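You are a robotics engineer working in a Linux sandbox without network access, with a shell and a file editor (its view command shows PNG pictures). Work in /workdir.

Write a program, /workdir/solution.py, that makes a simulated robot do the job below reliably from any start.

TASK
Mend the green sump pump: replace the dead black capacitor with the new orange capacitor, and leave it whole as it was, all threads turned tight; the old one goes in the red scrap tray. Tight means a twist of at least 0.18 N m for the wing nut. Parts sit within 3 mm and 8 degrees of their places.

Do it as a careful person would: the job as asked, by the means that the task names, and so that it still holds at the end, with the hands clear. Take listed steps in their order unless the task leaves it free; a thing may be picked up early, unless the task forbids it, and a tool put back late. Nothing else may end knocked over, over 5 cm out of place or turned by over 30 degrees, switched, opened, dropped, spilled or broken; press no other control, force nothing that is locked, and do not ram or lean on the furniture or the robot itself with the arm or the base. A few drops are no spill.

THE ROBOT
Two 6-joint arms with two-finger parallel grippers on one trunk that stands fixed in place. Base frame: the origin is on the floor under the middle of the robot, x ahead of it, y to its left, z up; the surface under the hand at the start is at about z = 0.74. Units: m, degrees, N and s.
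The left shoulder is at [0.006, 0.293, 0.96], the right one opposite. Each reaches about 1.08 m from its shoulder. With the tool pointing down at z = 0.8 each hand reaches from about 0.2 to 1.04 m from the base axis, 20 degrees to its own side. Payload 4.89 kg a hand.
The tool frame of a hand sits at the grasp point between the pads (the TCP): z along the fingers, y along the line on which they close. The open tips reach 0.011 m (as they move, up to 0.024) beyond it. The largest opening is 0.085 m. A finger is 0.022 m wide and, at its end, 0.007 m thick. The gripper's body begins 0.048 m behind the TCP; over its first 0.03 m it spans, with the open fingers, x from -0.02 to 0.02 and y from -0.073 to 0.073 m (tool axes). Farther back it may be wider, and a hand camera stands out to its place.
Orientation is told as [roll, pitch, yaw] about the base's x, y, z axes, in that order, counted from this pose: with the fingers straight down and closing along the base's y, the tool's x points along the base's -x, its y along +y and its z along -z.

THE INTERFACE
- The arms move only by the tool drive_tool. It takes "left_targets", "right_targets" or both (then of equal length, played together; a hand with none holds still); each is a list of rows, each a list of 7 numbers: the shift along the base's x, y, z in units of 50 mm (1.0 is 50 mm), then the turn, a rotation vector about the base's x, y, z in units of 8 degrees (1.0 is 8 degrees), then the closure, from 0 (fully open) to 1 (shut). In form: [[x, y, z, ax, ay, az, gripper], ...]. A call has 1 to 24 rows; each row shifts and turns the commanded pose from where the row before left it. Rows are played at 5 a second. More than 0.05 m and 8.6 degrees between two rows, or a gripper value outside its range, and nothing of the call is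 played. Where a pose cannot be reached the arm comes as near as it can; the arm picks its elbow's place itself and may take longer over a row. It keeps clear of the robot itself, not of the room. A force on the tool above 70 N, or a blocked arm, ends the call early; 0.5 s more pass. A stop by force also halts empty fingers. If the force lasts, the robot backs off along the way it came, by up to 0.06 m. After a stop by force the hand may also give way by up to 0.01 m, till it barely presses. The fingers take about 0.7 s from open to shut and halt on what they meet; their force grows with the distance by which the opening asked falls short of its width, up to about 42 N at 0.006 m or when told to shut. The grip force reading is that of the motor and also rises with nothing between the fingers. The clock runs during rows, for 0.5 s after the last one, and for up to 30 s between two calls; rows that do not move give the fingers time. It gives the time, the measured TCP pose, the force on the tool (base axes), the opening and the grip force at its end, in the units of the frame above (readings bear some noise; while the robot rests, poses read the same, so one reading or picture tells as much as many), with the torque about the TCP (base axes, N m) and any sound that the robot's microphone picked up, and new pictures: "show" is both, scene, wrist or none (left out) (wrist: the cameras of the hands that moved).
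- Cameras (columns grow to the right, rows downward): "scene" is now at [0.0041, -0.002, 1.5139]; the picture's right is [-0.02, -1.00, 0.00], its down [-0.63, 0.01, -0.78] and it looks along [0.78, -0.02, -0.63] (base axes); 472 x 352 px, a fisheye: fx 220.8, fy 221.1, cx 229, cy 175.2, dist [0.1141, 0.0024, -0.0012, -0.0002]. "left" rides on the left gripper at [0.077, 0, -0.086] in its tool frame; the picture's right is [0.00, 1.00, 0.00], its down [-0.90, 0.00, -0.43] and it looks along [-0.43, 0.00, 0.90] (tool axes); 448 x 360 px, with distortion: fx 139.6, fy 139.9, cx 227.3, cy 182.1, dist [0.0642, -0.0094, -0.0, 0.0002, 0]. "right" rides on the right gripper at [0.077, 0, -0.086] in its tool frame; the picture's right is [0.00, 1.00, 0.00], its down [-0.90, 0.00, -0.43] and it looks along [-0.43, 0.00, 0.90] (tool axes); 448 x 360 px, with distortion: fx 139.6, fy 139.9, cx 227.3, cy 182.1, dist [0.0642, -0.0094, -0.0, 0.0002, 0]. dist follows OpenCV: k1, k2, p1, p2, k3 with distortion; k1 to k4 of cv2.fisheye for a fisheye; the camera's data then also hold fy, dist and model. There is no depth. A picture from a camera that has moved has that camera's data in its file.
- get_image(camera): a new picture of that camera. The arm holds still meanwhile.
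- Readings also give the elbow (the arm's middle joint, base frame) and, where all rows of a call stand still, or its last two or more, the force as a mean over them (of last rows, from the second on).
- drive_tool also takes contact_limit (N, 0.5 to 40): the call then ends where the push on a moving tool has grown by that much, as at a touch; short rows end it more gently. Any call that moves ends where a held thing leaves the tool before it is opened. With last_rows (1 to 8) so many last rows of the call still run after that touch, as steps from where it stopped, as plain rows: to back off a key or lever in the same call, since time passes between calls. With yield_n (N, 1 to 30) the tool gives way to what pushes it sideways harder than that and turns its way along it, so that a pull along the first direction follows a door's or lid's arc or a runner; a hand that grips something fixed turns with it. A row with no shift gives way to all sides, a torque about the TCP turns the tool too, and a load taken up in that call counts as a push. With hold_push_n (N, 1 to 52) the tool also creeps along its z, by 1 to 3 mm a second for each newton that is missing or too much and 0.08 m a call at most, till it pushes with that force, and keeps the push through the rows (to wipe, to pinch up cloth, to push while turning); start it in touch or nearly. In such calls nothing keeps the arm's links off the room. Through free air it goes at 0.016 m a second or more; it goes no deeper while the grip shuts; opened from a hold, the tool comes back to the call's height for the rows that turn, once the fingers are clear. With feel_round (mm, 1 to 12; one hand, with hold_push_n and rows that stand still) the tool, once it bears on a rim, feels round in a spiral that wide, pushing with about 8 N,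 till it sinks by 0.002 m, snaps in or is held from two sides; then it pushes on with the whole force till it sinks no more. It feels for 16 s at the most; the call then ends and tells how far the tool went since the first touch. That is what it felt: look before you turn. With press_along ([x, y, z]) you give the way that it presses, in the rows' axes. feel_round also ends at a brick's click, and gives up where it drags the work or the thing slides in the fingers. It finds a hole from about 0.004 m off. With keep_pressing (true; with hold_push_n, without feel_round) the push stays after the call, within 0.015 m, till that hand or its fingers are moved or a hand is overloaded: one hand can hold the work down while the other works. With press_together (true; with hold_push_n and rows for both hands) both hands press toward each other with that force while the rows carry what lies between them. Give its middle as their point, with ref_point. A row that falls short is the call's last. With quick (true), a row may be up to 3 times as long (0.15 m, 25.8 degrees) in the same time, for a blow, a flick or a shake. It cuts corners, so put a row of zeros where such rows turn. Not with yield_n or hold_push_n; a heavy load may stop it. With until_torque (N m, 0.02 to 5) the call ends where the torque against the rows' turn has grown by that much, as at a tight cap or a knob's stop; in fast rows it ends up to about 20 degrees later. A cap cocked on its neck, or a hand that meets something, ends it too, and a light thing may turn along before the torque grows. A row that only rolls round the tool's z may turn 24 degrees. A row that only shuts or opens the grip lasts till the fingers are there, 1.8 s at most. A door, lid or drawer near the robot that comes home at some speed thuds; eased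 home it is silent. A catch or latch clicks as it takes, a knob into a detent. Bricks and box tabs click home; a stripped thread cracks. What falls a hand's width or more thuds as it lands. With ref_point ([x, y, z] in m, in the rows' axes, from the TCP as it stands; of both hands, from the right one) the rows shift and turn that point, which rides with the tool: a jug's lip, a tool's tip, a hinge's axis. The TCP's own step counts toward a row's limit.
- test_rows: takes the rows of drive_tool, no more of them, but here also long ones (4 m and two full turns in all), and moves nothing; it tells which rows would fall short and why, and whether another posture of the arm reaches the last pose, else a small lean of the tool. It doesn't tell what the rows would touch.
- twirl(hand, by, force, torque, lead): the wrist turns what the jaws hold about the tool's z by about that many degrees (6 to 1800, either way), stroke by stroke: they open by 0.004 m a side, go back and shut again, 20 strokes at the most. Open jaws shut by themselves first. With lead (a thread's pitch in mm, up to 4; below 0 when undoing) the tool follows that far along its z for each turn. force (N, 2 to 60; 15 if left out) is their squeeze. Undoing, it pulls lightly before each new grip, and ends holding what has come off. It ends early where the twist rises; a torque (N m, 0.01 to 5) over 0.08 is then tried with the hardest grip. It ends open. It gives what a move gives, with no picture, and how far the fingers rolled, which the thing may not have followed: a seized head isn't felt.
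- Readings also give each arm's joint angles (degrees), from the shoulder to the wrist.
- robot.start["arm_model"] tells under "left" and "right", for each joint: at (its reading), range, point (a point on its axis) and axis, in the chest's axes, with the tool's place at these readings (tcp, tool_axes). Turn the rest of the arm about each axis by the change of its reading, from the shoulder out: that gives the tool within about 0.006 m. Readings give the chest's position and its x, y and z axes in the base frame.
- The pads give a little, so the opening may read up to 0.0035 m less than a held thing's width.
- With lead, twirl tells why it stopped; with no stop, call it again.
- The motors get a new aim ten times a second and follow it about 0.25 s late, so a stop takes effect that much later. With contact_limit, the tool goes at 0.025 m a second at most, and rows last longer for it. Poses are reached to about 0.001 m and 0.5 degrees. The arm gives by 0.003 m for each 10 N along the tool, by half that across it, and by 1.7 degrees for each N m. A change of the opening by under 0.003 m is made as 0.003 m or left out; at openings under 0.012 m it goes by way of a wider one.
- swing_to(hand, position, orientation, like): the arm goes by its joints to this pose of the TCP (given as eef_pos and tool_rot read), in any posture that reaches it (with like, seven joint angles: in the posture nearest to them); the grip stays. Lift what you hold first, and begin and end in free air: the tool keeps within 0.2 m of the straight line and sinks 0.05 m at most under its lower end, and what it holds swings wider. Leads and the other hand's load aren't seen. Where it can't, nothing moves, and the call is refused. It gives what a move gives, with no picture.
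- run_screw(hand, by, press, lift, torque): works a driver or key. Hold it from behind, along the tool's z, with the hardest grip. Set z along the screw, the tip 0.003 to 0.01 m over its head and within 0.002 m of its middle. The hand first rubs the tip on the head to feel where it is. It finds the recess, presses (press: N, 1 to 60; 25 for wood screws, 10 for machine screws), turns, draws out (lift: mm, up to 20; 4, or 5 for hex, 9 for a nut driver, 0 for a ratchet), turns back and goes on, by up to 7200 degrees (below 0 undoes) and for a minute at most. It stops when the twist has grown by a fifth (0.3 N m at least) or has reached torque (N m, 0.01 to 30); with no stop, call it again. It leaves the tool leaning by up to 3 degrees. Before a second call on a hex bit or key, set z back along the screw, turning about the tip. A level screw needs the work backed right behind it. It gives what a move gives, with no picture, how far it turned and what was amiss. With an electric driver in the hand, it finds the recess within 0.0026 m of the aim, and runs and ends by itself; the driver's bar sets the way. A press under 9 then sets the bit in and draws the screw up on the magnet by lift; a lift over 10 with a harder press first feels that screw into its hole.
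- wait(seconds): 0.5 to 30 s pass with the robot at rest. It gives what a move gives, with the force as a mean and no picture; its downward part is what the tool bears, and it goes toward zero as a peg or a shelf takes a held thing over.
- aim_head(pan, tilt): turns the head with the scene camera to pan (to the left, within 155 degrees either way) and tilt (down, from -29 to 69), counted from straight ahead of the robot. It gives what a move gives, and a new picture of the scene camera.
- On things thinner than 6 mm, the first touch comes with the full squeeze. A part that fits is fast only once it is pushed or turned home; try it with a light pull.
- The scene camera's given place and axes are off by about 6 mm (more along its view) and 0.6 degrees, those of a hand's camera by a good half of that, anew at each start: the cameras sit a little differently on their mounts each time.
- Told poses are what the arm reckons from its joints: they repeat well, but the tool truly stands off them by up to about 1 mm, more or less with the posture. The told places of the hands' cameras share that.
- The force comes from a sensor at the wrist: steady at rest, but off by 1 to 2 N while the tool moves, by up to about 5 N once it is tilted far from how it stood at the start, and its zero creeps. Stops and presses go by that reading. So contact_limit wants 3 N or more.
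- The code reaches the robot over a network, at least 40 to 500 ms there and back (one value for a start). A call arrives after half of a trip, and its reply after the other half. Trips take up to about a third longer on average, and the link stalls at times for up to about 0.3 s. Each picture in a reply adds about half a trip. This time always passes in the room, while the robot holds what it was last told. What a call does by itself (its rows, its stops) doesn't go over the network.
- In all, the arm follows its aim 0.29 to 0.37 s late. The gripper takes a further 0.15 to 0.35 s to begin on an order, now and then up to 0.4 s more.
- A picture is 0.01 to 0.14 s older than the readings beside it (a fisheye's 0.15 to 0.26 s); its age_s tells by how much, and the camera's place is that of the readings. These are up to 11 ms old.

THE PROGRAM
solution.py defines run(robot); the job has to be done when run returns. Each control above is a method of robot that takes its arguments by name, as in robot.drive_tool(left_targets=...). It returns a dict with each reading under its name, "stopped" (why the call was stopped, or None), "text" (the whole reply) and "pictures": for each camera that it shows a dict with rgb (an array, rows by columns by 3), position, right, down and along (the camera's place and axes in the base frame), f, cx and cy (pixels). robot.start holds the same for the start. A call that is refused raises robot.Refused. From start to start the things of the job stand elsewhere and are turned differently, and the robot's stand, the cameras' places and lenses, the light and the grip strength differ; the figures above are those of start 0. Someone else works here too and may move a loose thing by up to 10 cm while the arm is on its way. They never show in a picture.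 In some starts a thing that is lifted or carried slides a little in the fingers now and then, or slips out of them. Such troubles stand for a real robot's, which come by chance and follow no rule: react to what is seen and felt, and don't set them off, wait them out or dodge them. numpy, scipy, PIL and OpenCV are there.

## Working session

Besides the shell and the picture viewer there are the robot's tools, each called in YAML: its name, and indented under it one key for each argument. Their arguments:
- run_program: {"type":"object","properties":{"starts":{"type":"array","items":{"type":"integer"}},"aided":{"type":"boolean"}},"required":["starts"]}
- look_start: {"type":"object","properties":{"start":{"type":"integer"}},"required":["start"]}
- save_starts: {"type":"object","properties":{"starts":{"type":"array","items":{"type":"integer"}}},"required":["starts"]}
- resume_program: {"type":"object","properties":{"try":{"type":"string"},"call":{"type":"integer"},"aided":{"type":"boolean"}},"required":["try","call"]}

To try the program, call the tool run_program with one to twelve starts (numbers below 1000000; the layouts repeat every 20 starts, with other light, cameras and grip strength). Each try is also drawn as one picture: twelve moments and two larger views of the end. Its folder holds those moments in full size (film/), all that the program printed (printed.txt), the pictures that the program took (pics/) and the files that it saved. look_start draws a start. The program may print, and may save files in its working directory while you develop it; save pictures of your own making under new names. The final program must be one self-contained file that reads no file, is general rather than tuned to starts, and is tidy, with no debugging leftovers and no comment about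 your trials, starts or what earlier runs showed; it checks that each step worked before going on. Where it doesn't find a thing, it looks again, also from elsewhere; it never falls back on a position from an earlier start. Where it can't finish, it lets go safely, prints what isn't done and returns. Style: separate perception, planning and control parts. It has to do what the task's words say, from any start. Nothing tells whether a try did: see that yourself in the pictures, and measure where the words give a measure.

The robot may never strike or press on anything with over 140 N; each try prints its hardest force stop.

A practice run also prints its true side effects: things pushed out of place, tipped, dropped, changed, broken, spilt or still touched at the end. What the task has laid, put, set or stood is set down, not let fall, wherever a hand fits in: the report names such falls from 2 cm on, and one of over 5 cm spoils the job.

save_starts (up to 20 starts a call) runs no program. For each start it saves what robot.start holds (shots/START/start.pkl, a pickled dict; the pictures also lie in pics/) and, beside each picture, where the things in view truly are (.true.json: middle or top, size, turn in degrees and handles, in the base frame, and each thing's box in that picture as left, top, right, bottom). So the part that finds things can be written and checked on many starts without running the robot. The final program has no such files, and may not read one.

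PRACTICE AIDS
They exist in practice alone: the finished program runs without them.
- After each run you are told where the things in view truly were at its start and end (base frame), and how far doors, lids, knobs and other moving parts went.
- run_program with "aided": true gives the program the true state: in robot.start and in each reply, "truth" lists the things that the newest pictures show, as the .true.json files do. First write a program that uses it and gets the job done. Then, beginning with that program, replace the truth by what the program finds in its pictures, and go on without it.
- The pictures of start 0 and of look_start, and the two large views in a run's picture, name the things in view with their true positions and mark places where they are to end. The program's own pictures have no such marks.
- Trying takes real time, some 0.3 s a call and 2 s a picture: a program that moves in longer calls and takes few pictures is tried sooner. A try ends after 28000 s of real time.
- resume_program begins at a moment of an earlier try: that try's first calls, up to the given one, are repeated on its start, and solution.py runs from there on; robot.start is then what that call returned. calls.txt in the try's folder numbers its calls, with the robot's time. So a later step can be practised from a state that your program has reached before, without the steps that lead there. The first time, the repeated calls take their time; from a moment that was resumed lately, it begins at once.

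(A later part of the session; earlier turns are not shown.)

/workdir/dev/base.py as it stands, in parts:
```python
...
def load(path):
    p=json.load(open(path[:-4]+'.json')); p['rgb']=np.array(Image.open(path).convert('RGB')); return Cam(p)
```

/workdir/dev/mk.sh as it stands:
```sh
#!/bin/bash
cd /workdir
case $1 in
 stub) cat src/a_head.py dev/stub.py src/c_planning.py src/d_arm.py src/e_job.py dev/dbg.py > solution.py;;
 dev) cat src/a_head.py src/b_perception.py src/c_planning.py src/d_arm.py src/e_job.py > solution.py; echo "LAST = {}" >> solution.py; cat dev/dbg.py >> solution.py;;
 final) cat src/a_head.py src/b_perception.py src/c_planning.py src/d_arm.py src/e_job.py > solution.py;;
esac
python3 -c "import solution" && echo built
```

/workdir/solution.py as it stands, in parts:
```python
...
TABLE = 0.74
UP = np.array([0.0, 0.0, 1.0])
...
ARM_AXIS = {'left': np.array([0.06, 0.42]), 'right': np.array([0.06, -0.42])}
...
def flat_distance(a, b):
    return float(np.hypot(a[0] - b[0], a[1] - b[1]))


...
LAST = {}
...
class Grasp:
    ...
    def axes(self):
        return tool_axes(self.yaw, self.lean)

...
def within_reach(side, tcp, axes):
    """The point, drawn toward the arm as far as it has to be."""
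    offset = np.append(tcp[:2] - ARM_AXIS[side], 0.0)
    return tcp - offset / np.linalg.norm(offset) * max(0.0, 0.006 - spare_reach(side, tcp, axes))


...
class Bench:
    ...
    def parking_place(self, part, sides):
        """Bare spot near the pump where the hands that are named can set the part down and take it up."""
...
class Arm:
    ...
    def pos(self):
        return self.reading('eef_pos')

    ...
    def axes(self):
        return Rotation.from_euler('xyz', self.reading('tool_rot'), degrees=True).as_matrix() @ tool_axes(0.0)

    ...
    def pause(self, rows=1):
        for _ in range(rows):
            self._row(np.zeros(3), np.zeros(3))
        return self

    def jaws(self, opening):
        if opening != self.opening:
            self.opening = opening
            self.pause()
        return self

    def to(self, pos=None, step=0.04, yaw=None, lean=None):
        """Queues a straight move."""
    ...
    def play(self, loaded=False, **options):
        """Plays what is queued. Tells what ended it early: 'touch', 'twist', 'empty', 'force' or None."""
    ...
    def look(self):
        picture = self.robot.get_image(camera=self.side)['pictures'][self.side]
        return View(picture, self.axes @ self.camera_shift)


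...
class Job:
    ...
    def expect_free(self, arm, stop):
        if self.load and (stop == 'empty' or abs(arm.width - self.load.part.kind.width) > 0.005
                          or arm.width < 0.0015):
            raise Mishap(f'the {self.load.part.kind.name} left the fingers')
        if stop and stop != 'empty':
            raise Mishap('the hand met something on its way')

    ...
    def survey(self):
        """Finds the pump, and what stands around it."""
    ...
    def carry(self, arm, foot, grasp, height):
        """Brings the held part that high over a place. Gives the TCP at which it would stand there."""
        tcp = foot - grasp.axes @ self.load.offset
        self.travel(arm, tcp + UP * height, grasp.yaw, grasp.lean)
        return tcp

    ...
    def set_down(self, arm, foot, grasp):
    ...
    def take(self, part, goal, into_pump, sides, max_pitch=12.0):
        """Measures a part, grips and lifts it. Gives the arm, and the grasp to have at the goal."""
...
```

```bash
cd /workdir; cat > dev/show.py <<'EOF'
import sys,pickle,numpy as np,glob
def rd(run): return pickle.load(open(glob.glob(f'/workdir/runs/{run}*/log.pkl')[0],'rb'))
def line(e,names=()):
    h='left' if 'left_targets' in e['kw'] or e['kw'].get('camera')=='left' else 'right'
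    s=f"{e['n']:3d} {'/'.join(t for t in e['tags'] if t not in ('play','<lambda>'))[-34:]:34s}"
    if h+'_eef_pos' in e:
        f=lambda k,d=1,m=1:' '.join(f'{x*m:.{d}f}' for x in e[h+'_'+k])
        s+=f" {h[0]} t{e['t']:.0f} p[{f('eef_pos',1,1000)}] r[{f('tool_rot')}] F[{f('ft_force')}] T[{f('torque',2)}] w{e[h+'_width']*1000:.1f} g{e[h+'_finger_force']:.0f}"
        st=e['stopped'] or ''
        if st: s+=' STOP '+st.replace('stopped in row','r').replace('the force on the tool changed by as much as was asked','touch').split(';')[0][:50]
        s+=''.join(' '+l for l in e['text'].split('\n') if 'heard' in l or 'reach' in l)[:120]
    for t in e.get('truth',[]):
        if any(n in t['name'] for n in names): s+=f" | {t['name'][-9:]} {t.get('centre',t.get('top'))} {t['yaw']} {t.get('tilt')}"
    return s
if __name__=='__main__':
    L=rd(sys.argv[1]); a,b=int(sys.argv[2]),int(sys.argv[3])
    for e in L:
        if a<=e['n']<=b: print(line(e,sys.argv[4:]))
EOF
python3 dev/show.py 016 14 160 cover | cut -c1-210 | sed 's/remove\/unscrew\///; s/ump cover//'
```

```text
 14 survey/measure_nut/measure/travel  r t30 p[810.6 -189.4 984.5] r[0.0 0.0 -160.8] F[-0.2 0.7 0.8] T[-0.12 -0.05 0.01] w40.5 g0 |  [0.857, -0.13, 0.918] -90.0 0
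 15 survey/measure_nut/measure/look    |  [0.857, -0.13, 0.918] -90.0 0
 16 survey/measure_nut/measure         r t34 p[810.5 -189.2 984.6] r[0.2 -0.1 17.1] F[-0.1 -0.1 0.8] T[-0.03 -0.02 0.01] w40.5 g0 |  [0.857, -0.13, 0.918] -90.0 0
 17 survey/measure_nut/measure/look    |  [0.857, -0.13, 0.918] -90.0 0
 18 travel              r t37 p[911.1 -130.4 984.0] r[5.5 1.9 -90.1] F[-0.3 0.7 0.2] T[-0.13 -0.04 -0.01] w40.5 g0 |  [0.857, -0.13, 0.918] -90.0 0
 19 look                |  [0.857, -0.13, 0.918] -90.0 0
 20 lower               r t40 p[911.1 -130.5 957.6] r[5.5 1.9 -90.1] F[-0.1 0.3 0.3] T[-0.07 0.00 0.00] w40.5 g0 |  [0.857, -0.13, 0.918] -90.0 0
 21 remove/unscrew                     r t42 p[911.1 -130.5 957.6] r[5.5 1.9 -90.1] F[0.1 0.3 0.4] T[-0.07 0.03 0.01] w6.5 g0 |  [0.857, -0.13, 0.918] -90.0 0
 22 stroke              r t44 p[911.1 -130.6 957.8] r[5.7 -1.2 -60.0] F[-0.2 0.7 0.3] T[-0.12 -0.07 -0.04] w7.3 g1 |  [0.857, -0.13, 0.918] -90.0 0
 23 stroke              r t47 p[910.4 -131.3 957.4] r[-2.2 5.7 178.3] F[-0.4 -2.0 -0.4] T[-0.18 0.03 -0.05] w6.7 g1 |  [0.857, -0.13, 0.918] -90.0 0
 24 regrip              r t49 p[910.3 -130.2 957.4] r[-2.1 5.7 177.9] F[0.0 0.8 -0.2] T[-0.14 0.00 -0.02] w40.0 g0 |  [0.857, -0.13, 0.918] -90.0 0
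 25 regrip              r t53 p[910.8 -130.4 959.0] r[0.3 5.8 -157.8] F[0.1 0.9 0.0] T[-0.15 0.01 -0.02] w40.0 g0 |  [0.857, -0.13, 0.918] -90.0 0
 26 regrip              r t55 p[911.2 -131.4 959.0] r[0.4 5.8 -157.8] F[1.4 -1.5 -0.3] T[-0.20 -0.02 -0.06] w8.4 g1 |  [0.857, -0.13, 0.918] -90.0 0
 27 stroke              r t60 p[910.7 -130.9 958.6] r[-2.0 5.7 178.0] F[-0.1 -0.7 -0.4] T[-0.11 -0.07 -0.02] w6.7 g1 |  [0.857, -0.13, 0.918] -90.0 0
 28 regrip              r t61 p[910.7 -130.9 958.6] r[-2.0 5.7 178.0] F[-0.3 0.6 -0.3] T[-0.11 -0.04 -0.01] w39.7 g0 |  [0.857, -0.13, 0.918] -90.0 0
 29 regrip              r t65 p[910.7 -130.9 960.0] r[0.2 6.0 -157.7] F[0.3 0.9 -0.3] T[-0.16 0.05 -0.04] w39.7 g0 |  [0.857, -0.13, 0.918] -90.0 0
 30 regrip              r t67 p[911.1 -131.3 960.0] r[0.3 6.0 -157.8] F[1.1 -1.4 -0.3] T[-0.22 -0.03 -0.05] w8.1 g1 |  [0.857, -0.13, 0.918] -90.0 0
 31 stroke              r t71 p[910.6 -131.5 959.7] r[-2.3 5.5 178.4] F[-0.4 -2.0 0.6] T[-0.18 -0.02 -0.04] w6.5 g1 |  [0.857, -0.13, 0.918] -90.0 0
 32 regrip              r t73 p[910.6 -130.3 959.6] r[-2.2 5.5 178.1] F[-0.1 0.3 -0.1] T[-0.06 -0.03 -0.02] w40.5 g0 |  [0.857, -0.13, 0.918] -90.0 0
 33 regrip              r t77 p[910.7 -130.5 960.6] r[0.3 6.0 -157.6] F[-0.2 0.6 -0.2] T[-0.12 -0.04 -0.02] w40.5 g0 |  [0.857, -0.13, 0.918] -90.0 0
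 34 regrip              r t79 p[911.2 -131.5 960.6] r[0.5 6.0 -157.7] F[1.7 -1.5 -0.2] T[-0.15 -0.02 -0.06] w7.3 g1 |  [0.857, -0.13, 0.918] -90.0 0
 35 stroke              r t83 p[910.8 -131.3 960.6] r[-2.1 5.8 178.4] F[-1.6 -1.9 -0.4] T[-0.17 -0.05 -0.05] w7.3 g1 |  [0.857, -0.13, 0.918] -90.0 0
 36 regrip              r t84 p[910.9 -130.3 960.4] r[-2.1 5.8 178.4] F[-0.5 0.3 -0.3] T[-0.07 -0.07 -0.01] w40.5 g0 |  [0.857, -0.13, 0.918] -90.0 0
 37 regrip              r t89 p[910.6 -130.7 961.8] r[0.3 6.0 -157.7] F[0.3 1.1 -0.3] T[-0.17 0.05 -0.01] w40.5 g0 |  [0.857, -0.13, 0.918] -90.0 0
 38 regrip              r t91 p[911.1 -131.4 962.0] r[0.4 6.0 -157.7] F[1.4 -1.6 -0.1] T[-0.21 0.01 -0.05] w6.7 g1 |  [0.857, -0.13, 0.918] -90.0 0
 39 stroke              r t95 p[910.9 -131.5 961.5] r[-2.2 5.4 178.2] F[-1.4 -1.3 -0.2] T[-0.20 -0.03 -0.03] w6.7 g1 |  [0.857, -0.13, 0.918] -90.0 0
 40 regrip              r t96 p[910.8 -130.6 961.6] r[-2.3 5.4 178.1] F[-0.1 0.5 -0.4] T[-0.12 -0.02 0.00] w40.0 g0 |  [0.857, -0.13, 0.918] -90.0 0
 41 regrip              r t100 p[911.0 -130.8 962.4] r[0.4 5.9 -157.9] F[-0.2 0.9 -0.5] T[-0.15 -0.05 -0.02] w40.0 g0 |  [0.857, -0.13, 0.918] -90.0 0
 42 regrip              r t102 p[911.1 -131.6 962.4] r[0.6 5.9 -157.9] F[1.2 -1.4 0.3] T[-0.19 -0.05 -0.05] w8.1 g1 |  [0.857, -0.13, 0.918] -90.0 0
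 43 stroke              r t106 p[911.5 -131.9 962.0] r[-1.9 5.8 178.4] F[3.4 -1.4 0.9] T[-0.12 -0.09 -0.03] w3.5 g8 |  [0.857, -0.13, 0.918] -90.0 0
 44 regrip              r t108 p[911.5 -131.9 962.0] r[-1.9 5.8 178.5] F[-0.2 0.4 0.0] T[-0.07 -0.02 0.00] w40.0 g0 |  [0.857, -0.13, 0.918] -90.0 0
 45 regrip              r t113 p[910.9 -130.2 962.6] r[0.4 6.0 -157.8] F[-0.5 0.8 -0.1] T[-0.14 -0.07 -0.01] w40.0 g0 |  [0.857, -0.13, 0.918] -90.0 0
 46 regrip              r t114 p[911.5 -130.9 962.6] r[0.5 6.0 -157.8] F[0.9 -1.1 -0.3] T[-0.21 -0.15 -0.05] w6.5 g1 |  [0.857, -0.13, 0.918] -90.0 0
 47 stroke              r t117 p[910.5 -130.1 962.7] r[-0.9 -5.9 27.9] F[-0.2 0.6 -0.3] T[-0.14 -0.04 -0.01] w5.9 g0 |  [0.857, -0.13, 0.918] -90.0 0
 48 remove/unscrew                     r t118 p[910.5 -130.1 962.6] r[-0.9 -5.9 27.9] F[-0.4 0.9 -0.4] T[-0.16 -0.06 -0.02] w20.0 g0 |  [0.857, -0.13, 0.918] -90.0 0
 49 remove/unscrew                     r t120 p[910.5 -130.2 962.6] r[-0.4 -6.1 19.0] F[0.0 0.4 0.0] T[-0.07 -0.01 -0.02] w20.0 g0 |  [0.857, -0.13, 0.918] -90.0 0
 50 grip                r t121 p[910.5 -130.4 962.8] r[0.0 -6.3 18.9] F[-0.3 0.4 -0.3] T[-0.09 -0.06 -0.03] w20.0 g0 |  [0.857, -0.13, 0.918] -90.0 0
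 51 grip/lower          r t122 p[910.7 -130.4 961.6] r[0.1 -6.3 18.9] F[-0.3 0.6 0.1] T[-0.11 -0.05 -0.01] w20.0 g0 |  [0.857, -0.13, 0.918] -90.0 0
 52 grip                r t124 p[910.8 -131.5 961.7] r[-0.1 -6.2 18.9] F[0.2 -1.9 -0.2] T[-0.23 -0.10 -0.03] w3.5 g37 |  [0.857, -0.13, 0.918] -90.0 0
 53 grip/look           |  [0.857, -0.13, 0.918] -90.0 0
 54 remove/unscrew                     r t126 p[910.9 -129.7 971.5] r[0.1 -6.2 18.9] F[-0.5 0.8 -0.6] T[-0.13 -0.06 -0.01] w3.5 g37 |  [0.857, -0.13, 0.918] -90.0 0
 55 lift                r t129 p[910.0 -129.6 1001.1] r[0.1 -6.2 18.9] F[-0.3 0.7 -0.2] T[-0.11 -0.03 -0.03] w3.5 g38 |  [0.857, -0.13, 0.918] -90.0 0
 56 remove/set_down/carry/travel       r t134 p[653.0 -210.3 823.4] r[0.1 -6.0 18.9] F[-0.5 0.8 0.2] T[-0.15 -0.07 0.00] w3.5 g38 |  [0.857, -0.13, 0.918] -90.0 0
 57 remove/set_down/carry/travel       r t135 p[653.1 -210.3 806.2] r[0.1 -6.0 18.9] F[-0.4 0.9 0.1] T[-0.15 -0.07 -0.01] w3.5 g38 |  [0.857, -0.13, 0.918] -90.0 0
 58 remove/set_down/look               |  [0.857, -0.13, 0.918] -90.0 0
 59 remove/set_down/lower              r t139 p[653.3 -210.5 775.7] r[0.1 -6.0 18.9] F[-0.5 0.8 0.8] T[-0.14 -0.09 0.02] w3.5 g38 STOP r 15 (right hand): touch |  [0.857, -0.13, 0.918] -90.0 0
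 60 remove/set_down/release            r t141 p[653.3 -210.5 775.7] r[0.1 -6.0 18.9] F[-0.7 1.0 0.2] T[-0.18 -0.10 0.00] w40.0 g0 |  [0.857, -0.13, 0.918] -90.0 0
 61 remove/set_down/release            r t143 p[652.9 -210.4 804.6] r[0.1 -6.0 18.9] F[-0.7 0.7 -0.5] T[-0.14 -0.12 -0.05] w40.0 g0 |  [0.857, -0.13, 0.918] -90.0 0
 62 remove/set_down/look               |  [0.857, -0.13, 0.918] -90.0 0
 63 travel              r t148 p[810.6 -71.4 984.0] r[-0.1 0.0 -90.1] F[-0.7 1.1 0.8] T[-0.17 -0.09 0.01] w40.0 g0 |  [0.857, -0.13, 0.918] -90.0 0
 64 look                |  [0.857, -0.13, 0.918] -90.0 0
 65 lower               r t151 p[810.4 -70.9 957.1] r[-0.1 0.0 -90.1] F[-0.6 0.5 0.8] T[-0.10 -0.11 0.00] w40.0 g0 |  [0.857, -0.13, 0.918] -90.0 0
 66 remove/unscrew                     r t153 p[810.4 -70.9 957.1] r[-0.1 0.0 -90.1] F[-0.5 0.6 0.6] T[-0.12 -0.10 0.01] w8.1 g0 |  [0.857, -0.13, 0.918] -90.0 0
 67 stroke              r t155 p[810.7 -71.1 957.0] r[-0.1 0.0 -60.3] F[-0.4 1.1 0.4] T[-0.19 -0.05 0.01] w7.6 g0 |  [0.857, -0.13, 0.918] -90.0 0
 68 stroke              r t159 p[812.3 -72.0 957.6] r[0.2 0.2 -176.6] F[5.3 -2.1 -0.1] T[-0.17 -0.19 -0.02] w3.5 g8 |  [0.857, -0.13, 0.918] -90.0 0
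 69 regrip              r t161 p[812.3 -72.1 957.5] r[0.2 0.3 -176.4] F[-0.6 0.9 0.1] T[-0.17 -0.08 0.01] w40.0 g0 |  [0.857, -0.13, 0.918] -90.0 0
 70 regrip              r t165 p[809.2 -70.4 958.8] r[0.0 0.0 -152.6] F[-0.3 0.9 -0.3] T[-0.16 -0.04 0.00] w40.0 g0 |  [0.857, -0.13, 0.918] -90.0 0
 71 regrip              r t167 p[810.2 -71.2 958.7] r[0.2 0.0 -152.7] F[1.4 -1.9 0.4] T[-0.13 -0.15 -0.03] w6.5 g1 |  [0.857, -0.13, 0.918] -90.0 0
 72 stroke              r t171 p[809.5 -71.5 958.8] r[0.1 -0.1 -176.3] F[-1.3 -1.7 0.4] T[-0.22 0.03 -0.02] w6.5 g1 |  [0.857, -0.13, 0.918] -90.0 0
 73 regrip              r t172 p[809.5 -70.8 959.0] r[0.1 -0.1 -176.3] F[-0.1 1.0 0.0] T[-0.16 -0.02 0.00] w40.5 g0 |  [0.857, -0.13, 0.918] -90.0 0
 74 regrip              r t177 p[810.5 -70.7 959.4] r[-0.2 -0.2 -152.3] F[-0.4 1.1 0.2] T[-0.19 -0.07 0.00] w40.5 g0 |  [0.857, -0.13, 0.918] -90.0 0
 75 regrip              r t178 p[811.3 -71.3 959.2] r[0.0 -0.2 -152.4] F[0.2 -1.8 -0.2] T[-0.17 -0.07 -0.03] w6.7 g1 |  [0.857, -0.13, 0.918] -90.0 0
 76 stroke              r t182 p[810.8 -71.2 959.5] r[0.2 -0.3 -176.4] F[-1.0 -2.0 -0.3] T[-0.20 -0.03 -0.03] w6.7 g1 |  [0.857, -0.13, 0.918] -90.0 0
 77 regrip              r t184 p[810.8 -70.2 959.8] r[-0.3 -0.3 -176.4] F[-0.3 0.6 0.0] T[-0.11 -0.05 0.00] w40.0 g0 |  [0.857, -0.13, 0.918] -90.0 0
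 78 regrip              r t188 p[810.7 -70.2 960.8] r[-0.2 0.0 -152.4] F[-0.2 0.8 -0.1] T[-0.14 -0.04 0.00] w40.0 g0 |  [0.857, -0.13, 0.918] -90.0 0
 79 regrip              r t190 p[811.4 -71.1 960.8] r[0.0 0.0 -152.5] F[0.0 0.3 0.4] T[-0.21 -0.10 -0.01] w5.9 g1 |  [0.857, -0.13, 0.918] -90.0 0
 80 stroke              r t194 p[810.7 -70.9 961.2] r[0.1 0.0 -176.1] F[-0.7 -1.5 0.2] T[-0.23 -0.10 -0.04] w6.5 g1 |  [0.857, -0.13, 0.918] -90.0 0
 81 regrip              r t196 p[810.7 -70.9 961.2] r[0.2 0.0 -176.2] F[-0.5 0.8 0.1] T[-0.15 -0.07 -0.01] w40.5 g0 |  [0.857, -0.13, 0.918] -90.0 0
 82 regrip              r t200 p[810.7 -71.0 961.6] r[-0.1 -0.1 -152.4] F[-0.6 0.9 0.0] T[-0.15 -0.08 0.00] w40.5 g0 |  [0.857, -0.13, 0.918] -90.0 0
 83 regrip              r t202 p[811.4 -71.7 961.6] r[0.0 -0.1 -152.5] F[1.0 -1.0 -0.1] T[-0.24 -0.11 -0.01] w7.3 g1 |  [0.857, -0.13, 0.918] -90.0 0
 84 stroke              r t206 p[811.1 -71.3 962.0] r[0.3 -0.1 -176.2] F[-2.3 -1.8 0.1] T[-0.18 -0.11 -0.03] w7.3 g2 |  [0.857, -0.13, 0.918] -90.0 0
 85 regrip              r t207 p[811.1 -71.3 962.1] r[0.3 0.0 -176.2] F[-0.6 0.6 0.0] T[-0.11 -0.09 0.01] w40.0 g0 |  [0.857, -0.13, 0.918] -90.0 0
 86 regrip              r t212 p[811.3 -71.1 962.5] r[-0.1 -0.1 -152.4] F[-0.3 0.9 0.0] T[-0.15 -0.04 0.01] w40.0 g0 |  [0.857, -0.13, 0.918] -90.0 0
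 87 regrip              r t214 p[811.8 -71.6 962.5] r[0.0 0.0 -152.4] F[1.3 -1.3 0.5] T[-0.14 -0.11 -0.02] w6.5 g1 |  [0.857, -0.13, 0.918] -90.0 0
 88 stroke              r t218 p[810.8 -71.9 962.4] r[0.0 -0.1 -176.3] F[-0.7 -1.4 -0.3] T[-0.22 -0.11 -0.03] w6.5 g1 |  [0.857, -0.13, 0.918] -90.0 0
 89 regrip              r t219 p[810.7 -70.7 962.3] r[0.1 -0.1 -176.3] F[-0.5 0.8 -0.2] T[-0.14 -0.08 0.02] w40.5 g0 |  [0.857, -0.13, 0.918] -90.0 0
 90 regrip              r t223 p[810.8 -71.0 962.2] r[0.0 0.0 -152.5] F[-0.4 1.1 0.3] T[-0.18 -0.05 0.00] w40.8 g0 |  [0.857, -0.13, 0.918] -90.0 0
 91 regrip              r t225 p[811.4 -71.6 962.2] r[0.1 0.0 -152.6] F[0.4 -1.0 0.2] T[-0.24 -0.18 -0.01] w7.6 g1 |  [0.857, -0.13, 0.918] -90.0 0
 92 stroke              r t228 p[810.9 -70.9 962.3] r[0.1 0.0 34.1] F[-0.3 1.2 -0.2] T[-0.20 -0.05 0.02] w7.3 g0 |  [0.857, -0.13, 0.918] -90.0 0
 93 remove/unscrew                     r t229 p[810.9 -70.9 962.3] r[0.1 0.0 34.0] F[-0.2 1.0 0.0] T[-0.17 -0.04 0.01] w20.5 g0 |  [0.857, -0.13, 0.918] -90.0 0
 94 remove/unscrew                     r t230 p[810.9 -70.9 962.3] r[0.1 0.0 25.0] F[-0.4 1.0 0.1] T[-0.17 -0.07 0.02] w20.5 g0 |  [0.857, -0.13, 0.918] -90.0 0
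 95 grip                r t231 p[810.9 -70.9 962.3] r[0.1 0.0 25.0] F[-0.7 1.1 0.0] T[-0.19 -0.10 0.01] w20.5 g0 |  [0.857, -0.13, 0.918] -90.0 0
 96 grip/lower          r t233 p[810.9 -71.0 961.3] r[0.1 0.0 25.0] F[-0.6 0.8 -0.1] T[-0.16 -0.08 0.02] w20.5 g0 |  [0.857, -0.13, 0.918] -90.0 0
 97 grip                r t235 p[811.2 -71.7 961.3] r[-0.1 0.0 25.0] F[0.0 -1.9 0.2] T[-0.18 -0.12 0.01] w3.5 g38 |  [0.857, -0.13, 0.918] -90.0 0
 98 grip/look           |  [0.857, -0.13, 0.918] -90.0 0
 99 remove/unscrew                     r t237 p[811.0 -70.9 971.1] r[0.1 0.0 25.0] F[-0.6 0.2 -0.4] T[-0.04 -0.10 -0.02] w3.5 g38 |  [0.857, -0.13, 0.918] -90.0 0
100 lift                r t239 p[810.6 -71.1 1001.4] r[0.1 0.0 25.0] F[-0.4 0.6 -0.7] T[-0.09 -0.05 0.00] w3.5 g38 |  [0.857, -0.13, 0.918] -90.0 0
101 remove/set_down/carry/travel       r t245 p[634.7 -129.3 805.6] r[0.1 0.0 25.0] F[-0.3 0.7 0.3] T[-0.15 -0.05 0.01] w3.5 g38 |  [0.857, -0.13, 0.918] -90.0 0
102 remove/set_down/look               |  [0.857, -0.13, 0.918] -90.0 0
103 remove/set_down/lower              r t249 p[634.8 -130.0 775.1] r[0.1 0.0 25.0] F[-0.5 0.5 1.5] T[-0.09 -0.09 0.04] w3.5 g38 STOP r 16 (right hand): touch |  [0.857, -0.13, 0.918] -90.0 0
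104 remove/set_down/release            r t251 p[634.8 -130.0 775.2] r[0.1 0.0 25.0] F[-0.4 0.5 0.7] T[-0.09 -0.08 0.03] w40.0 g0 |  [0.857, -0.13, 0.918] -90.0 0
105 remove/set_down/release            r t252 p[634.4 -129.8 803.4] r[0.1 0.0 25.0] F[-0.6 0.7 -0.7] T[-0.12 -0.07 -0.01] w40.0 g0 |  [0.857, -0.13, 0.918] -90.0 0
106 remove/set_down/look               |  [0.857, -0.13, 0.918] -90.0 0
107 travel              r t257 p[810.4 -188.6 984.1] r[-0.3 0.3 -90.2] F[-0.9 0.5 0.5] T[-0.10 -0.13 0.02] w40.0 g0 |  [0.857, -0.13, 0.918] -90.0 0
108 look                |  [0.857, -0.13, 0.918] -90.0 0
109 lower               r t260 p[810.6 -188.5 957.7] r[-0.3 0.3 -90.2] F[-0.3 0.5 0.3] T[-0.09 -0.05 0.01] w40.0 g0 |  [0.857, -0.13, 0.918] -90.0 0
110 remove/unscrew                     r t262 p[810.6 -188.5 957.9] r[-0.3 0.0 -90.2] F[-0.4 0.4 0.1] T[-0.07 -0.06 0.03] w8.1 g0 |  [0.857, -0.13, 0.918] -90.0 0
111 stroke              r t265 p[810.7 -188.5 957.9] r[-0.1 -0.1 -60.3] F[-0.5 1.0 -0.1] T[-0.17 -0.09 0.01] w7.3 g0 |  [0.857, -0.13, 0.918] -90.0 0
112 stroke              r t268 p[809.8 -189.4 957.5] r[0.1 0.0 175.3] F[-1.1 -1.1 0.1] T[-0.15 -0.03 -0.03] w8.1 g2 |  [0.857, -0.13, 0.918] -90.0 0
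113 regrip              r t270 p[810.3 -188.8 957.6] r[-0.2 0.0 175.2] F[-0.5 0.5 -0.1] T[-0.09 -0.08 -0.01] w39.7 g0 |  [0.857, -0.13, 0.918] -90.0 0
114 regrip              r t274 p[810.6 -188.6 958.5] r[-0.4 0.0 -160.7] F[-0.7 0.5 -0.4] T[-0.09 -0.11 -0.03] w39.7 g0 |  [0.857, -0.13, 0.918] -90.0 0
115 regrip              r t276 p[811.0 -189.4 958.4] r[0.3 -0.1 -160.7] F[0.4 -1.6 0.0] T[-0.19 -0.17 -0.02] w7.6 g1 |  [0.857, -0.13, 0.918] -90.0 0
116 stroke              r t280 p[810.3 -189.5 959.0] r[0.2 -0.2 175.1] F[-1.6 -0.9 -0.5] T[-0.19 -0.04 -0.02] w8.1 g1 |  [0.857, -0.13, 0.918] -90.0 0
117 regrip              r t282 p[810.4 -188.6 959.1] r[-0.3 -0.2 175.1] F[-0.9 0.1 -0.4] T[-0.04 -0.14 -0.01] w39.7 g0 |  [0.857, -0.13, 0.918] -90.0 0
118 regrip              r t286 p[810.9 -188.7 959.9] r[0.1 0.0 -160.7] F[-0.9 0.2 -0.3] T[-0.04 -0.13 0.00] w39.7 g0 |  [0.857, -0.13, 0.918] -90.0 0
119 regrip              r t288 p[811.4 -189.3 959.9] r[0.3 0.0 -160.7] F[0.0 -1.8 0.2] T[-0.16 -0.18 -0.01] w8.1 g1 |  [0.857, -0.13, 0.918] -90.0 0
120 stroke              r t292 p[810.6 -189.3 959.5] r[0.4 -0.1 175.2] F[-1.1 -0.9 0.1] T[-0.14 -0.02 -0.02] w6.7 g1 |  [0.857, -0.13, 0.918] -90.0 0
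121 regrip              r t293 p[810.9 -189.2 959.6] r[-0.1 -0.2 175.1] F[-0.6 0.7 -0.2] T[-0.13 -0.08 0.00] w39.7 g0 |  [0.857, -0.13, 0.918] -90.0 0
122 regrip              r t298 p[810.5 -189.1 960.3] r[0.0 -0.2 -160.9] F[-0.8 1.0 -0.6] T[-0.16 -0.11 0.00] w39.7 g0 |  [0.857, -0.13, 0.918] -90.0 0
123 regrip              r t299 p[810.7 -189.5 960.3] r[0.1 -0.3 -160.9] F[-1.3 -1.7 -0.5] T[-0.19 -0.17 -0.03] w7.6 g1 |  [0.857, -0.13, 0.918] -90.0 0
124 stroke              r t303 p[810.3 -189.4 961.3] r[0.2 -0.1 175.0] F[-1.8 -1.4 0.1] T[-0.16 -0.06 -0.04] w8.1 g1 |  [0.857, -0.13, 0.918] -90.0 0
125 regrip              r t305 p[810.9 -188.5 960.6] r[0.2 -0.1 175.0] F[-0.6 0.4 -0.6] T[-0.08 -0.10 0.00] w40.0 g0 |  [0.857, -0.13, 0.918] -90.0 0
126 regrip              r t309 p[810.7 -188.5 961.4] r[-0.1 -0.2 -160.9] F[-0.6 0.6 -0.5] T[-0.10 -0.08 0.00] w40.0 g0 |  [0.857, -0.13, 0.918] -90.0 0
127 regrip              r t311 p[811.5 -189.4 961.7] r[0.1 -0.2 -161.0] F[0.6 -1.7 -0.2] T[-0.18 -0.12 -0.02] w8.1 g1 |  [0.857, -0.13, 0.918] -90.0 0
128 stroke              r t315 p[811.9 -190.0 962.5] r[0.1 0.1 175.5] F[2.4 -1.7 1.8] T[-0.14 -0.10 -0.03] w3.5 g20 |  [0.857, -0.13, 0.918] -90.0 0
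129 regrip              r t317 p[811.9 -190.0 962.5] r[0.1 0.1 175.7] F[-0.7 0.6 -0.2] T[-0.11 -0.11 -0.01] w40.0 g0 |  [0.857, -0.13, 0.918] -90.0 0
130 regrip              r t321 p[811.2 -188.8 962.3] r[-0.2 -0.1 -160.8] F[-0.8 0.8 -0.1] T[-0.16 -0.11 0.00] w40.0 g0 |  [0.857, -0.13, 0.918] -90.0 0
131 regrip              r t323 p[810.5 -189.5 962.5] r[0.1 0.0 -160.9] F[0.9 -1.7 -0.7] T[-0.22 -0.15 -0.03] w8.4 g2 |  [0.857, -0.13, 0.918] -90.0 0
132 stroke              r t327 p[812.8 -189.8 962.7] r[0.3 0.2 175.3] F[6.5 -2.8 1.7] T[-0.12 -0.22 -0.03] w3.5 g20 |  [0.857, -0.13, 0.918] -90.0 0
133 regrip              r t330 p[812.7 -189.8 962.7] r[0.3 0.3 175.5] F[-0.8 0.4 -0.1] T[-0.09 -0.11 -0.01] w40.0 g0 |  [0.857, -0.13, 0.918] -90.0 0
134 regrip              r t334 p[809.8 -188.6 961.8] r[0.0 -0.5 -160.8] F[-0.7 0.5 -0.2] T[-0.11 -0.11 0.02] w40.0 g0 |  [0.857, -0.13, 0.918] -90.0 0
135 regrip              r t336 p[810.0 -189.3 962.0] r[0.1 -0.4 -160.8] F[0.9 -1.6 -0.1] T[-0.18 -0.12 -0.03] w6.5 g1 |  [0.857, -0.13, 0.918] -90.0 0
136 stroke              r t338 p[809.2 -188.9 962.5] r[0.1 0.3 25.8] F[-0.4 -0.8 0.1] T[-0.18 -0.11 -0.01] w5.9 g1 |  [0.857, -0.13, 0.918] -90.0 0
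137 remove/unscrew                     r t340 p[809.0 -188.4 962.4] r[0.1 0.2 25.8] F[-0.9 0.6 -0.4] T[-0.11 -0.14 0.00] w20.0 g0 |  [0.857, -0.13, 0.918] -90.0 0
138 remove/unscrew                     r t341 p[809.0 -188.4 962.5] r[0.1 0.2 17.0] F[-0.9 0.6 -0.5] T[-0.11 -0.12 0.00] w20.0 g0 |  [0.857, -0.13, 0.918] -90.0 0
139 grip                r t342 p[810.9 -188.1 962.4] r[0.1 0.3 17.0] F[-0.9 0.6 -0.1] T[-0.13 -0.14 0.01] w20.0 g0 |  [0.857, -0.13, 0.918] -90.0 0
140 grip/lower          r t343 p[811.0 -188.2 961.2] r[0.1 0.3 17.0] F[-1.0 0.6 -0.4] T[-0.12 -0.16 0.00] w20.0 g0 |  [0.857, -0.13, 0.918] -90.0 0
141 grip                r t345 p[811.5 -189.2 961.1] r[0.0 0.3 17.0] F[-0.4 -1.7 -0.3] T[-0.21 -0.17 0.01] w3.5 g38 |  [0.857, -0.13, 0.918] -90.0 0
142 grip/look           |  [0.857, -0.13, 0.918] -90.0 0
143 remove/unscrew                     r t348 p[811.3 -188.9 971.9] r[0.1 0.2 17.0] F[-0.9 0.7 -0.8] T[-0.15 -0.14 0.01] w0.0 g32 STOP r 6 (right hand): the held thing left the tool |  [0.857, -0.13, 0
144 remove/unscrew                     r t349 p[811.3 -188.9 971.9] r[0.1 0.2 17.0] F[-0.8 1.2 -1.0] T[-0.21 -0.14 0.01] w8.1 g0 |  [0.857, -0.13, 0.918] -90.0 0
145 stroke              r t351 p[811.4 -188.9 971.8] r[-0.1 -0.4 175.1] F[-0.9 0.6 -0.6] T[-0.11 -0.13 0.01] w8.1 g0 |  [0.857, -0.13, 0.918] -90.0 0
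146 regrip              r t353 p[811.4 -188.9 971.8] r[-0.1 -0.4 175.1] F[-0.9 0.4 -0.7] T[-0.08 -0.13 0.01] w40.0 g0 |  [0.857, -0.13, 0.918] -90.0 0
147 regrip              r t357 p[810.6 -188.9 962.9] r[-0.1 0.0 -160.7] F[-0.7 0.5 0.1] T[-0.10 -0.11 0.00] w40.0 g0 |  [0.857, -0.13, 0.918] -90.0 0
148 regrip              r t359 p[810.7 -189.1 962.9] r[0.0 0.0 -160.7] F[-0.3 0.0 0.2] T[-0.15 -0.14 0.01] w5.9 g1 |  [0.857, -0.13, 0.918] -90.0 0
149 stroke              r t364 p[810.2 -191.4 962.5] r[0.5 -0.2 175.2] F[-3.6 -4.5 0.7] T[-0.33 -0.06 -0.14] w7.3 g25 |  [0.862, -0.134, 0.918] -82.0 0
150 regrip              r t366 p[810.5 -191.4 962.7] r[0.6 -0.1 175.2] F[-0.9 0.4 -0.4] T[-0.09 -0.13 0.01] w40.0 g0 |  [0.862, -0.134, 0.918] -82.0 0
151 regrip              r t370 p[811.1 -187.6 962.4] r[-0.1 -0.1 -160.5] F[0.6 -0.9 -0.5] T[-0.13 -0.11 0.01] w40.0 g1 |  [0.862, -0.134, 0.918] -82.0 0
152 regrip              r t372 p[813.0 -190.3 964.1] r[0.2 0.2 -160.9] F[4.3 -7.2 1.0] T[-0.31 -0.21 -0.02] w7.6 g5 |  [0.862, -0.134, 0.918] -82.0 0
153 stroke              r t376 p[811.8 -190.1 963.7] r[-0.8 -0.1 26.1] F[2.0 -6.3 1.3] T[-0.34 -0.24 -0.05] w8.4 g4 |  [0.862, -0.134, 0.918] -82.0 0
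154 remove/unscrew                     r t378 p[812.1 -190.6 963.8] r[-0.9 0.0 26.4] F[-0.9 0.9 -0.2] T[-0.18 -0.14 0.00] w19.7 g0 |  [0.862, -0.134, 0.918] -82.0 0
155 remove/unscrew                     r t379 p[811.2 -187.4 962.8] r[-0.4 -0.2 17.1] F[-0.5 0.0 -0.8] T[-0.03 -0.08 0.00] w19.7 g0 |  [0.862, -0.134, 0.918] -82.0 0
156 grip                r t380 p[810.4 -188.2 962.8] r[0.2 0.1 17.0] F[-0.9 0.4 -0.2] T[-0.07 -0.14 0.01] w19.7 g0 |  [0.862, -0.134, 0.918] -82.0 0
157 grip/lower          r t381 p[810.5 -188.2 960.7] r[0.2 0.1 17.0] F[-0.8 0.3 -0.4] T[-0.07 -0.10 0.01] w19.7 g0 |  [0.862, -0.134, 0.918] -82.0 0
158 grip                r t383 p[811.6 -190.2 961.4] r[-0.2 0.0 17.0] F[2.6 -2.9 0.4] T[-0.28 -0.15 0.00] w8.9 g42 |  [0.862, -0.134, 0.918] -82.0 0
```

```bash
cd /workdir; python3 - <<'EOF'
import sys; sys.path.insert(0,'dev')
from show import *
L=rd('016')
for e in L:
    if e['n']>=107:
        print(e['n'],e['tags'][-2:],e.get('right_tool_rot',[0,0,0])[2],[(t['centre'],t['yaw'],t['tilt']) for t in e['truth'] if 'nut' in t['name'] and t['centre'][2]>0.8])
print(L[142]['text']); print(L[127]['text'])
EOF
```

```text
107 ['travel', 'play'] -90.2 []
108 ['unscrew', 'look'] 0 [([0.811, -0.189, 0.93], -90.0, 0)]
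109 ['lower', 'play'] -90.2 [([0.811, -0.189, 0.93], -90.0, 0)]
110 ['unscrew', 'play'] -90.2 [([0.811, -0.189, 0.93], -90.0, 0)]
111 ['stroke', 'play'] -60.3 [([0.811, -0.189, 0.93], -60.0, 0)]
112 ['stroke', 'play'] 175.3 [([0.811, -0.189, 0.931], 164.0, 0)]
113 ['regrip', 'play'] 175.2 [([0.811, -0.189, 0.931], 168.0, 0)]
114 ['regrip', 'play'] -160.7 [([0.811, -0.189, 0.931], 168.0, 0)]
115 ['regrip', 'play'] -160.7 [([0.811, -0.189, 0.931], -170.0, 0)]
116 ['stroke', 'play'] 175.1 [([0.811, -0.189, 0.932], 164.0, 0)]
117 ['regrip', 'play'] 175.1 [([0.811, -0.189, 0.932], 165.0, 0)]
118 ['regrip', 'play'] -160.7 [([0.811, -0.189, 0.932], 165.0, 0)]
119 ['regrip', 'play'] -160.7 [([0.811, -0.189, 0.932], -171.0, 0)]
120 ['stroke', 'play'] 175.2 [([0.811, -0.189, 0.933], 167.0, 0)]
121 ['regrip', 'play'] 175.1 [([0.811, -0.189, 0.933], 169.0, 0)]
122 ['regrip', 'play'] -160.9 [([0.811, -0.189, 0.933], 169.0, 0)]
123 ['regrip', 'play'] -160.9 [([0.811, -0.189, 0.933], -171.0, 0)]
124 ['stroke', 'play'] 175.0 [([0.811, -0.189, 0.934], 164.0, 0)]
125 ['regrip', 'play'] 175.0 [([0.811, -0.189, 0.934], 164.0, 0)]
126 ['regrip', 'play'] -160.9 [([0.811, -0.189, 0.934], 164.0, 0)]
127 ['regrip', 'play'] -161.0 [([0.811, -0.189, 0.934], -171.0, 0)]
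128 ['stroke', 'play'] 175.5 [([0.811, -0.189, 0.935], 175.0, 0)]
129 ['regrip', 'play'] 175.7 [([0.811, -0.189, 0.935], 176.0, 0)]
130 ['regrip', 'play'] -160.8 [([0.811, -0.189, 0.935], 176.0, 0)]
131 ['regrip', 'play'] -160.9 [([0.811, -0.189, 0.935], -171.0, 0)]
132 ['stroke', 'play'] 175.3 [([0.811, -0.189, 0.936], 175.0, 0)]
133 ['regrip', 'play'] 175.5 [([0.811, -0.189, 0.936], 175.0, 0)]
134 ['regrip', 'play'] -160.8 [([0.811, -0.189, 0.936], 175.0, 0)]
135 ['regrip', 'play'] -160.8 [([0.811, -0.189, 0.936], -166.0, 0)]
136 ['stroke', 'play'] 25.8 [([0.811, -0.188, 0.937], 26.0, 4)]
137 ['unscrew', 'play'] 25.8 [([0.811, -0.188, 0.936], 26.0, 0)]
138 ['unscrew', 'play'] 17.0 [([0.811, -0.188, 0.936], 26.0, 0)]
139 ['grip', 'play'] 17.0 [([0.811, -0.188, 0.936], 26.0, 0)]
140 ['lower', 'play'] 17.0 [([0.811, -0.188, 0.936], 26.0, 0)]
141 ['grip', 'play'] 17.0 [([0.811, -0.188, 0.936], 17.0, 1)]
142 ['grip', 'look'] 0 [([0.811, -0.188, 0.936], 17.0, 1)]
143 ['unscrew', 'play'] 17.0 [([0.811, -0.189, 0.936], 16.0, 0)]
144 ['unscrew', 'play'] 17.0 [([0.811, -0.189, 0.936], 16.0, 0)]
145 ['stroke', 'play'] 175.1 [([0.811, -0.189, 0.936], 16.0, 0)]
146 ['regrip', 'play'] 175.1 [([0.811, -0.189, 0.936], 16.0, 0)]
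147 ['regrip', 'play'] -160.7 [([0.811, -0.189, 0.936], 16.0, 0)]
148 ['regrip', 'play'] -160.7 [([0.811, -0.189, 0.936], 18.0, 0)]
149 ['stroke', 'play'] 175.2 [([0.824, -0.198, 0.936], -35.0, 0)]
150 ['regrip', 'play'] 175.2 [([0.824, -0.198, 0.936], -12.0, 0)]
151 ['regrip', 'play'] -160.5 [([0.824, -0.198, 0.935], 33.0, 0)]
152 ['regrip', 'play'] -160.9 [([0.824, -0.198, 0.935], -51.0, 0)]
153 ['stroke', 'play'] 26.1 [([0.824, -0.198, 0.935], -65.0, 0)]
154 ['unscrew', 'play'] 26.4 [([0.824, -0.198, 0.935], -65.0, 0)]
155 ['unscrew', 'play'] 17.1 [([0.824, -0.198, 0.935], -65.0, 0)]
156 ['grip', 'play'] 17.0 [([0.824, -0.198, 0.935], -65.0, 0)]
157 ['lower', 'play'] 17.0 [([0.824, -0.198, 0.935], -65.0, 0)]
158 ['grip', 'play'] 17.0 [([0.824, -0.198, 0.935], -69.0, 0)]
t: 347.5
left_eef_pos: [0.3594, 0.3094, 1.1697]
left_tool_rot: [0.0, 0.0, 0.0]
left_ft_force: [0.5, -0.4, 0.2]
left_torque: [0.06, 0.07, -0.04]
left_width: 0.0853
left_finger_force: 0.1
left_joint angles: [-4.6, -27.3, 0.0, 106.4, 79.1, 90.0, -4.6]
left_elbow: [-0.1339, 0.3972, 1.3379]
right_eef_pos: [0.8113, -0.1889, 0.9719]
right_tool_rot: [0.1, 0.2, 17.0]
right_ft_force: [-0.9, 0.7, -0.8]
right_torque: [-0.15, -0.14, 0.01]
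right_width: 0.0
right_finger_force: 31.7
right_joint angles: [7.3, 42.6, 0.0, 55.9, 98.3, 89.9, -9.7]
right_elbow: [0.345, -0.3772, 1.273]
right joints allow a turn about the tool's z of: [180.0, -160.0]
chest position: [0.0001, -0.0, 0.96]
chest axes: [[1.0, 0.0, 0.0], [0.0, 1.0, 0.0], [0.0, 0.0, 1.0]]
head pan, tilt: [0.1, 47.9]
stopped in row 6 (right hand): the held thing left the tool; the commanded pose is now the measured one
t: 315.1
left_eef_pos: [0.3595, 0.3094, 1.1697]
left_tool_rot: [0.0, 0.0, 0.0]
left_ft_force: [0.5, -0.5, -0.2]
left_torque: [0.06, 0.08, -0.04]
left_width: 0.0853
left_finger_force: 0.1
left_joint angles: [-4.6, -27.3, 0.0, 106.4, 79.1, 90.0, -4.6]
left_elbow: [-0.1339, 0.3972, 1.3379]
right_eef_pos: [0.8119, -0.19, 0.9625]
right_tool_rot: [0.1, 0.1, 175.5]
right_ft_force: [2.4, -1.7, 1.8]
right_torque: [-0.14, -0.1, -0.03]
right_width: 0.0035
right_finger_force: 20.3
right_joint angles: [7.3, 42.7, 0.0, 57.2, 100.0, 90.1, -168.3]
right_elbow: [0.345, -0.377, 1.272]
right joints allow a turn about the tool's z of: [340.0, 0.0]
chest position: [0.0001, -0.0, 0.96]
chest axes: [[1.0, 0.0, 0.0], [0.0, 1.0, 0.0001], [0.0, -0.0001, 1.0]]
head pan, tilt: [0.1, 47.9]
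```

```bash
cd /workdir; cat > dev/t_carry.py <<'EOF'


def _tr(name):
    return [(t.get('centre',t.get('top')),t['yaw'],t.get('tilt')) for t in LAST['truth'] if name in t['name']]
def _run(robot):
    job=Job(robot)
    job.measure_nut=lambda nut: None
    job.survey()
    p=job.new; out=[]
    if p.pos is None:
        print('no cap'); return
    def inhand(arm):
        c=_tr('orange')[0]; e=arm.pos+arm.axes@(job.load.offset)+UP*0.0275
        return np.round((np.array(c[0])-e)*1000).astype(int).tolist(),c[2]
    for k in range(6):
        side=min(ARM_AXIS,key=lambda s:flat_distance(p.pos,ARM_AXIS[s])) if k==0 else side
        place=job.bench.parking_place(p,{side})+np.array([-0.1*(k%2),0,0])
        p0=p.pos.copy(); stage='take'
        try:
            arm,grasp=job.take(p,place,False,[side],24.0)
            s=f'{k} moved{flat_distance(p0,p.pos)*1000:.0f} lift{inhand(arm)}'
            stage='up'; job.expect_free(arm,arm.to(within_reach(side,np.append(arm.aim[:2],1.0),arm.axes),0.03).play()); s+=f' up{inhand(arm)}'
            stage='carry'; job.carry(arm,place,grasp,0.03); s+=f' carry{inhand(arm)}'
            stage='set'; job.set_down(arm,place,grasp)
            print(s.replace('([0, 0, 0], 0)','-'))
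        except Mishap as m:
            arm=job.arms[job.busy]; job.load=None
            print(k,stage,m,arm.reply['t'],arm.reply['stopped'],arm.pos,end=' ')
            arm.jaws(0.085).pause(3).play(); arm.look(); print(_tr('orange'))
            c=_tr('orange')
            if not c or c[0][2]>10: break
            p.pos=np.array([*c[0][0][:2],TABLE])
    print('tray',job.tray.pos,_tr('tray'))
EOF
dev/mk.sh stub; cat dev/t_carry.py >> solution.py
```

```text
built
```

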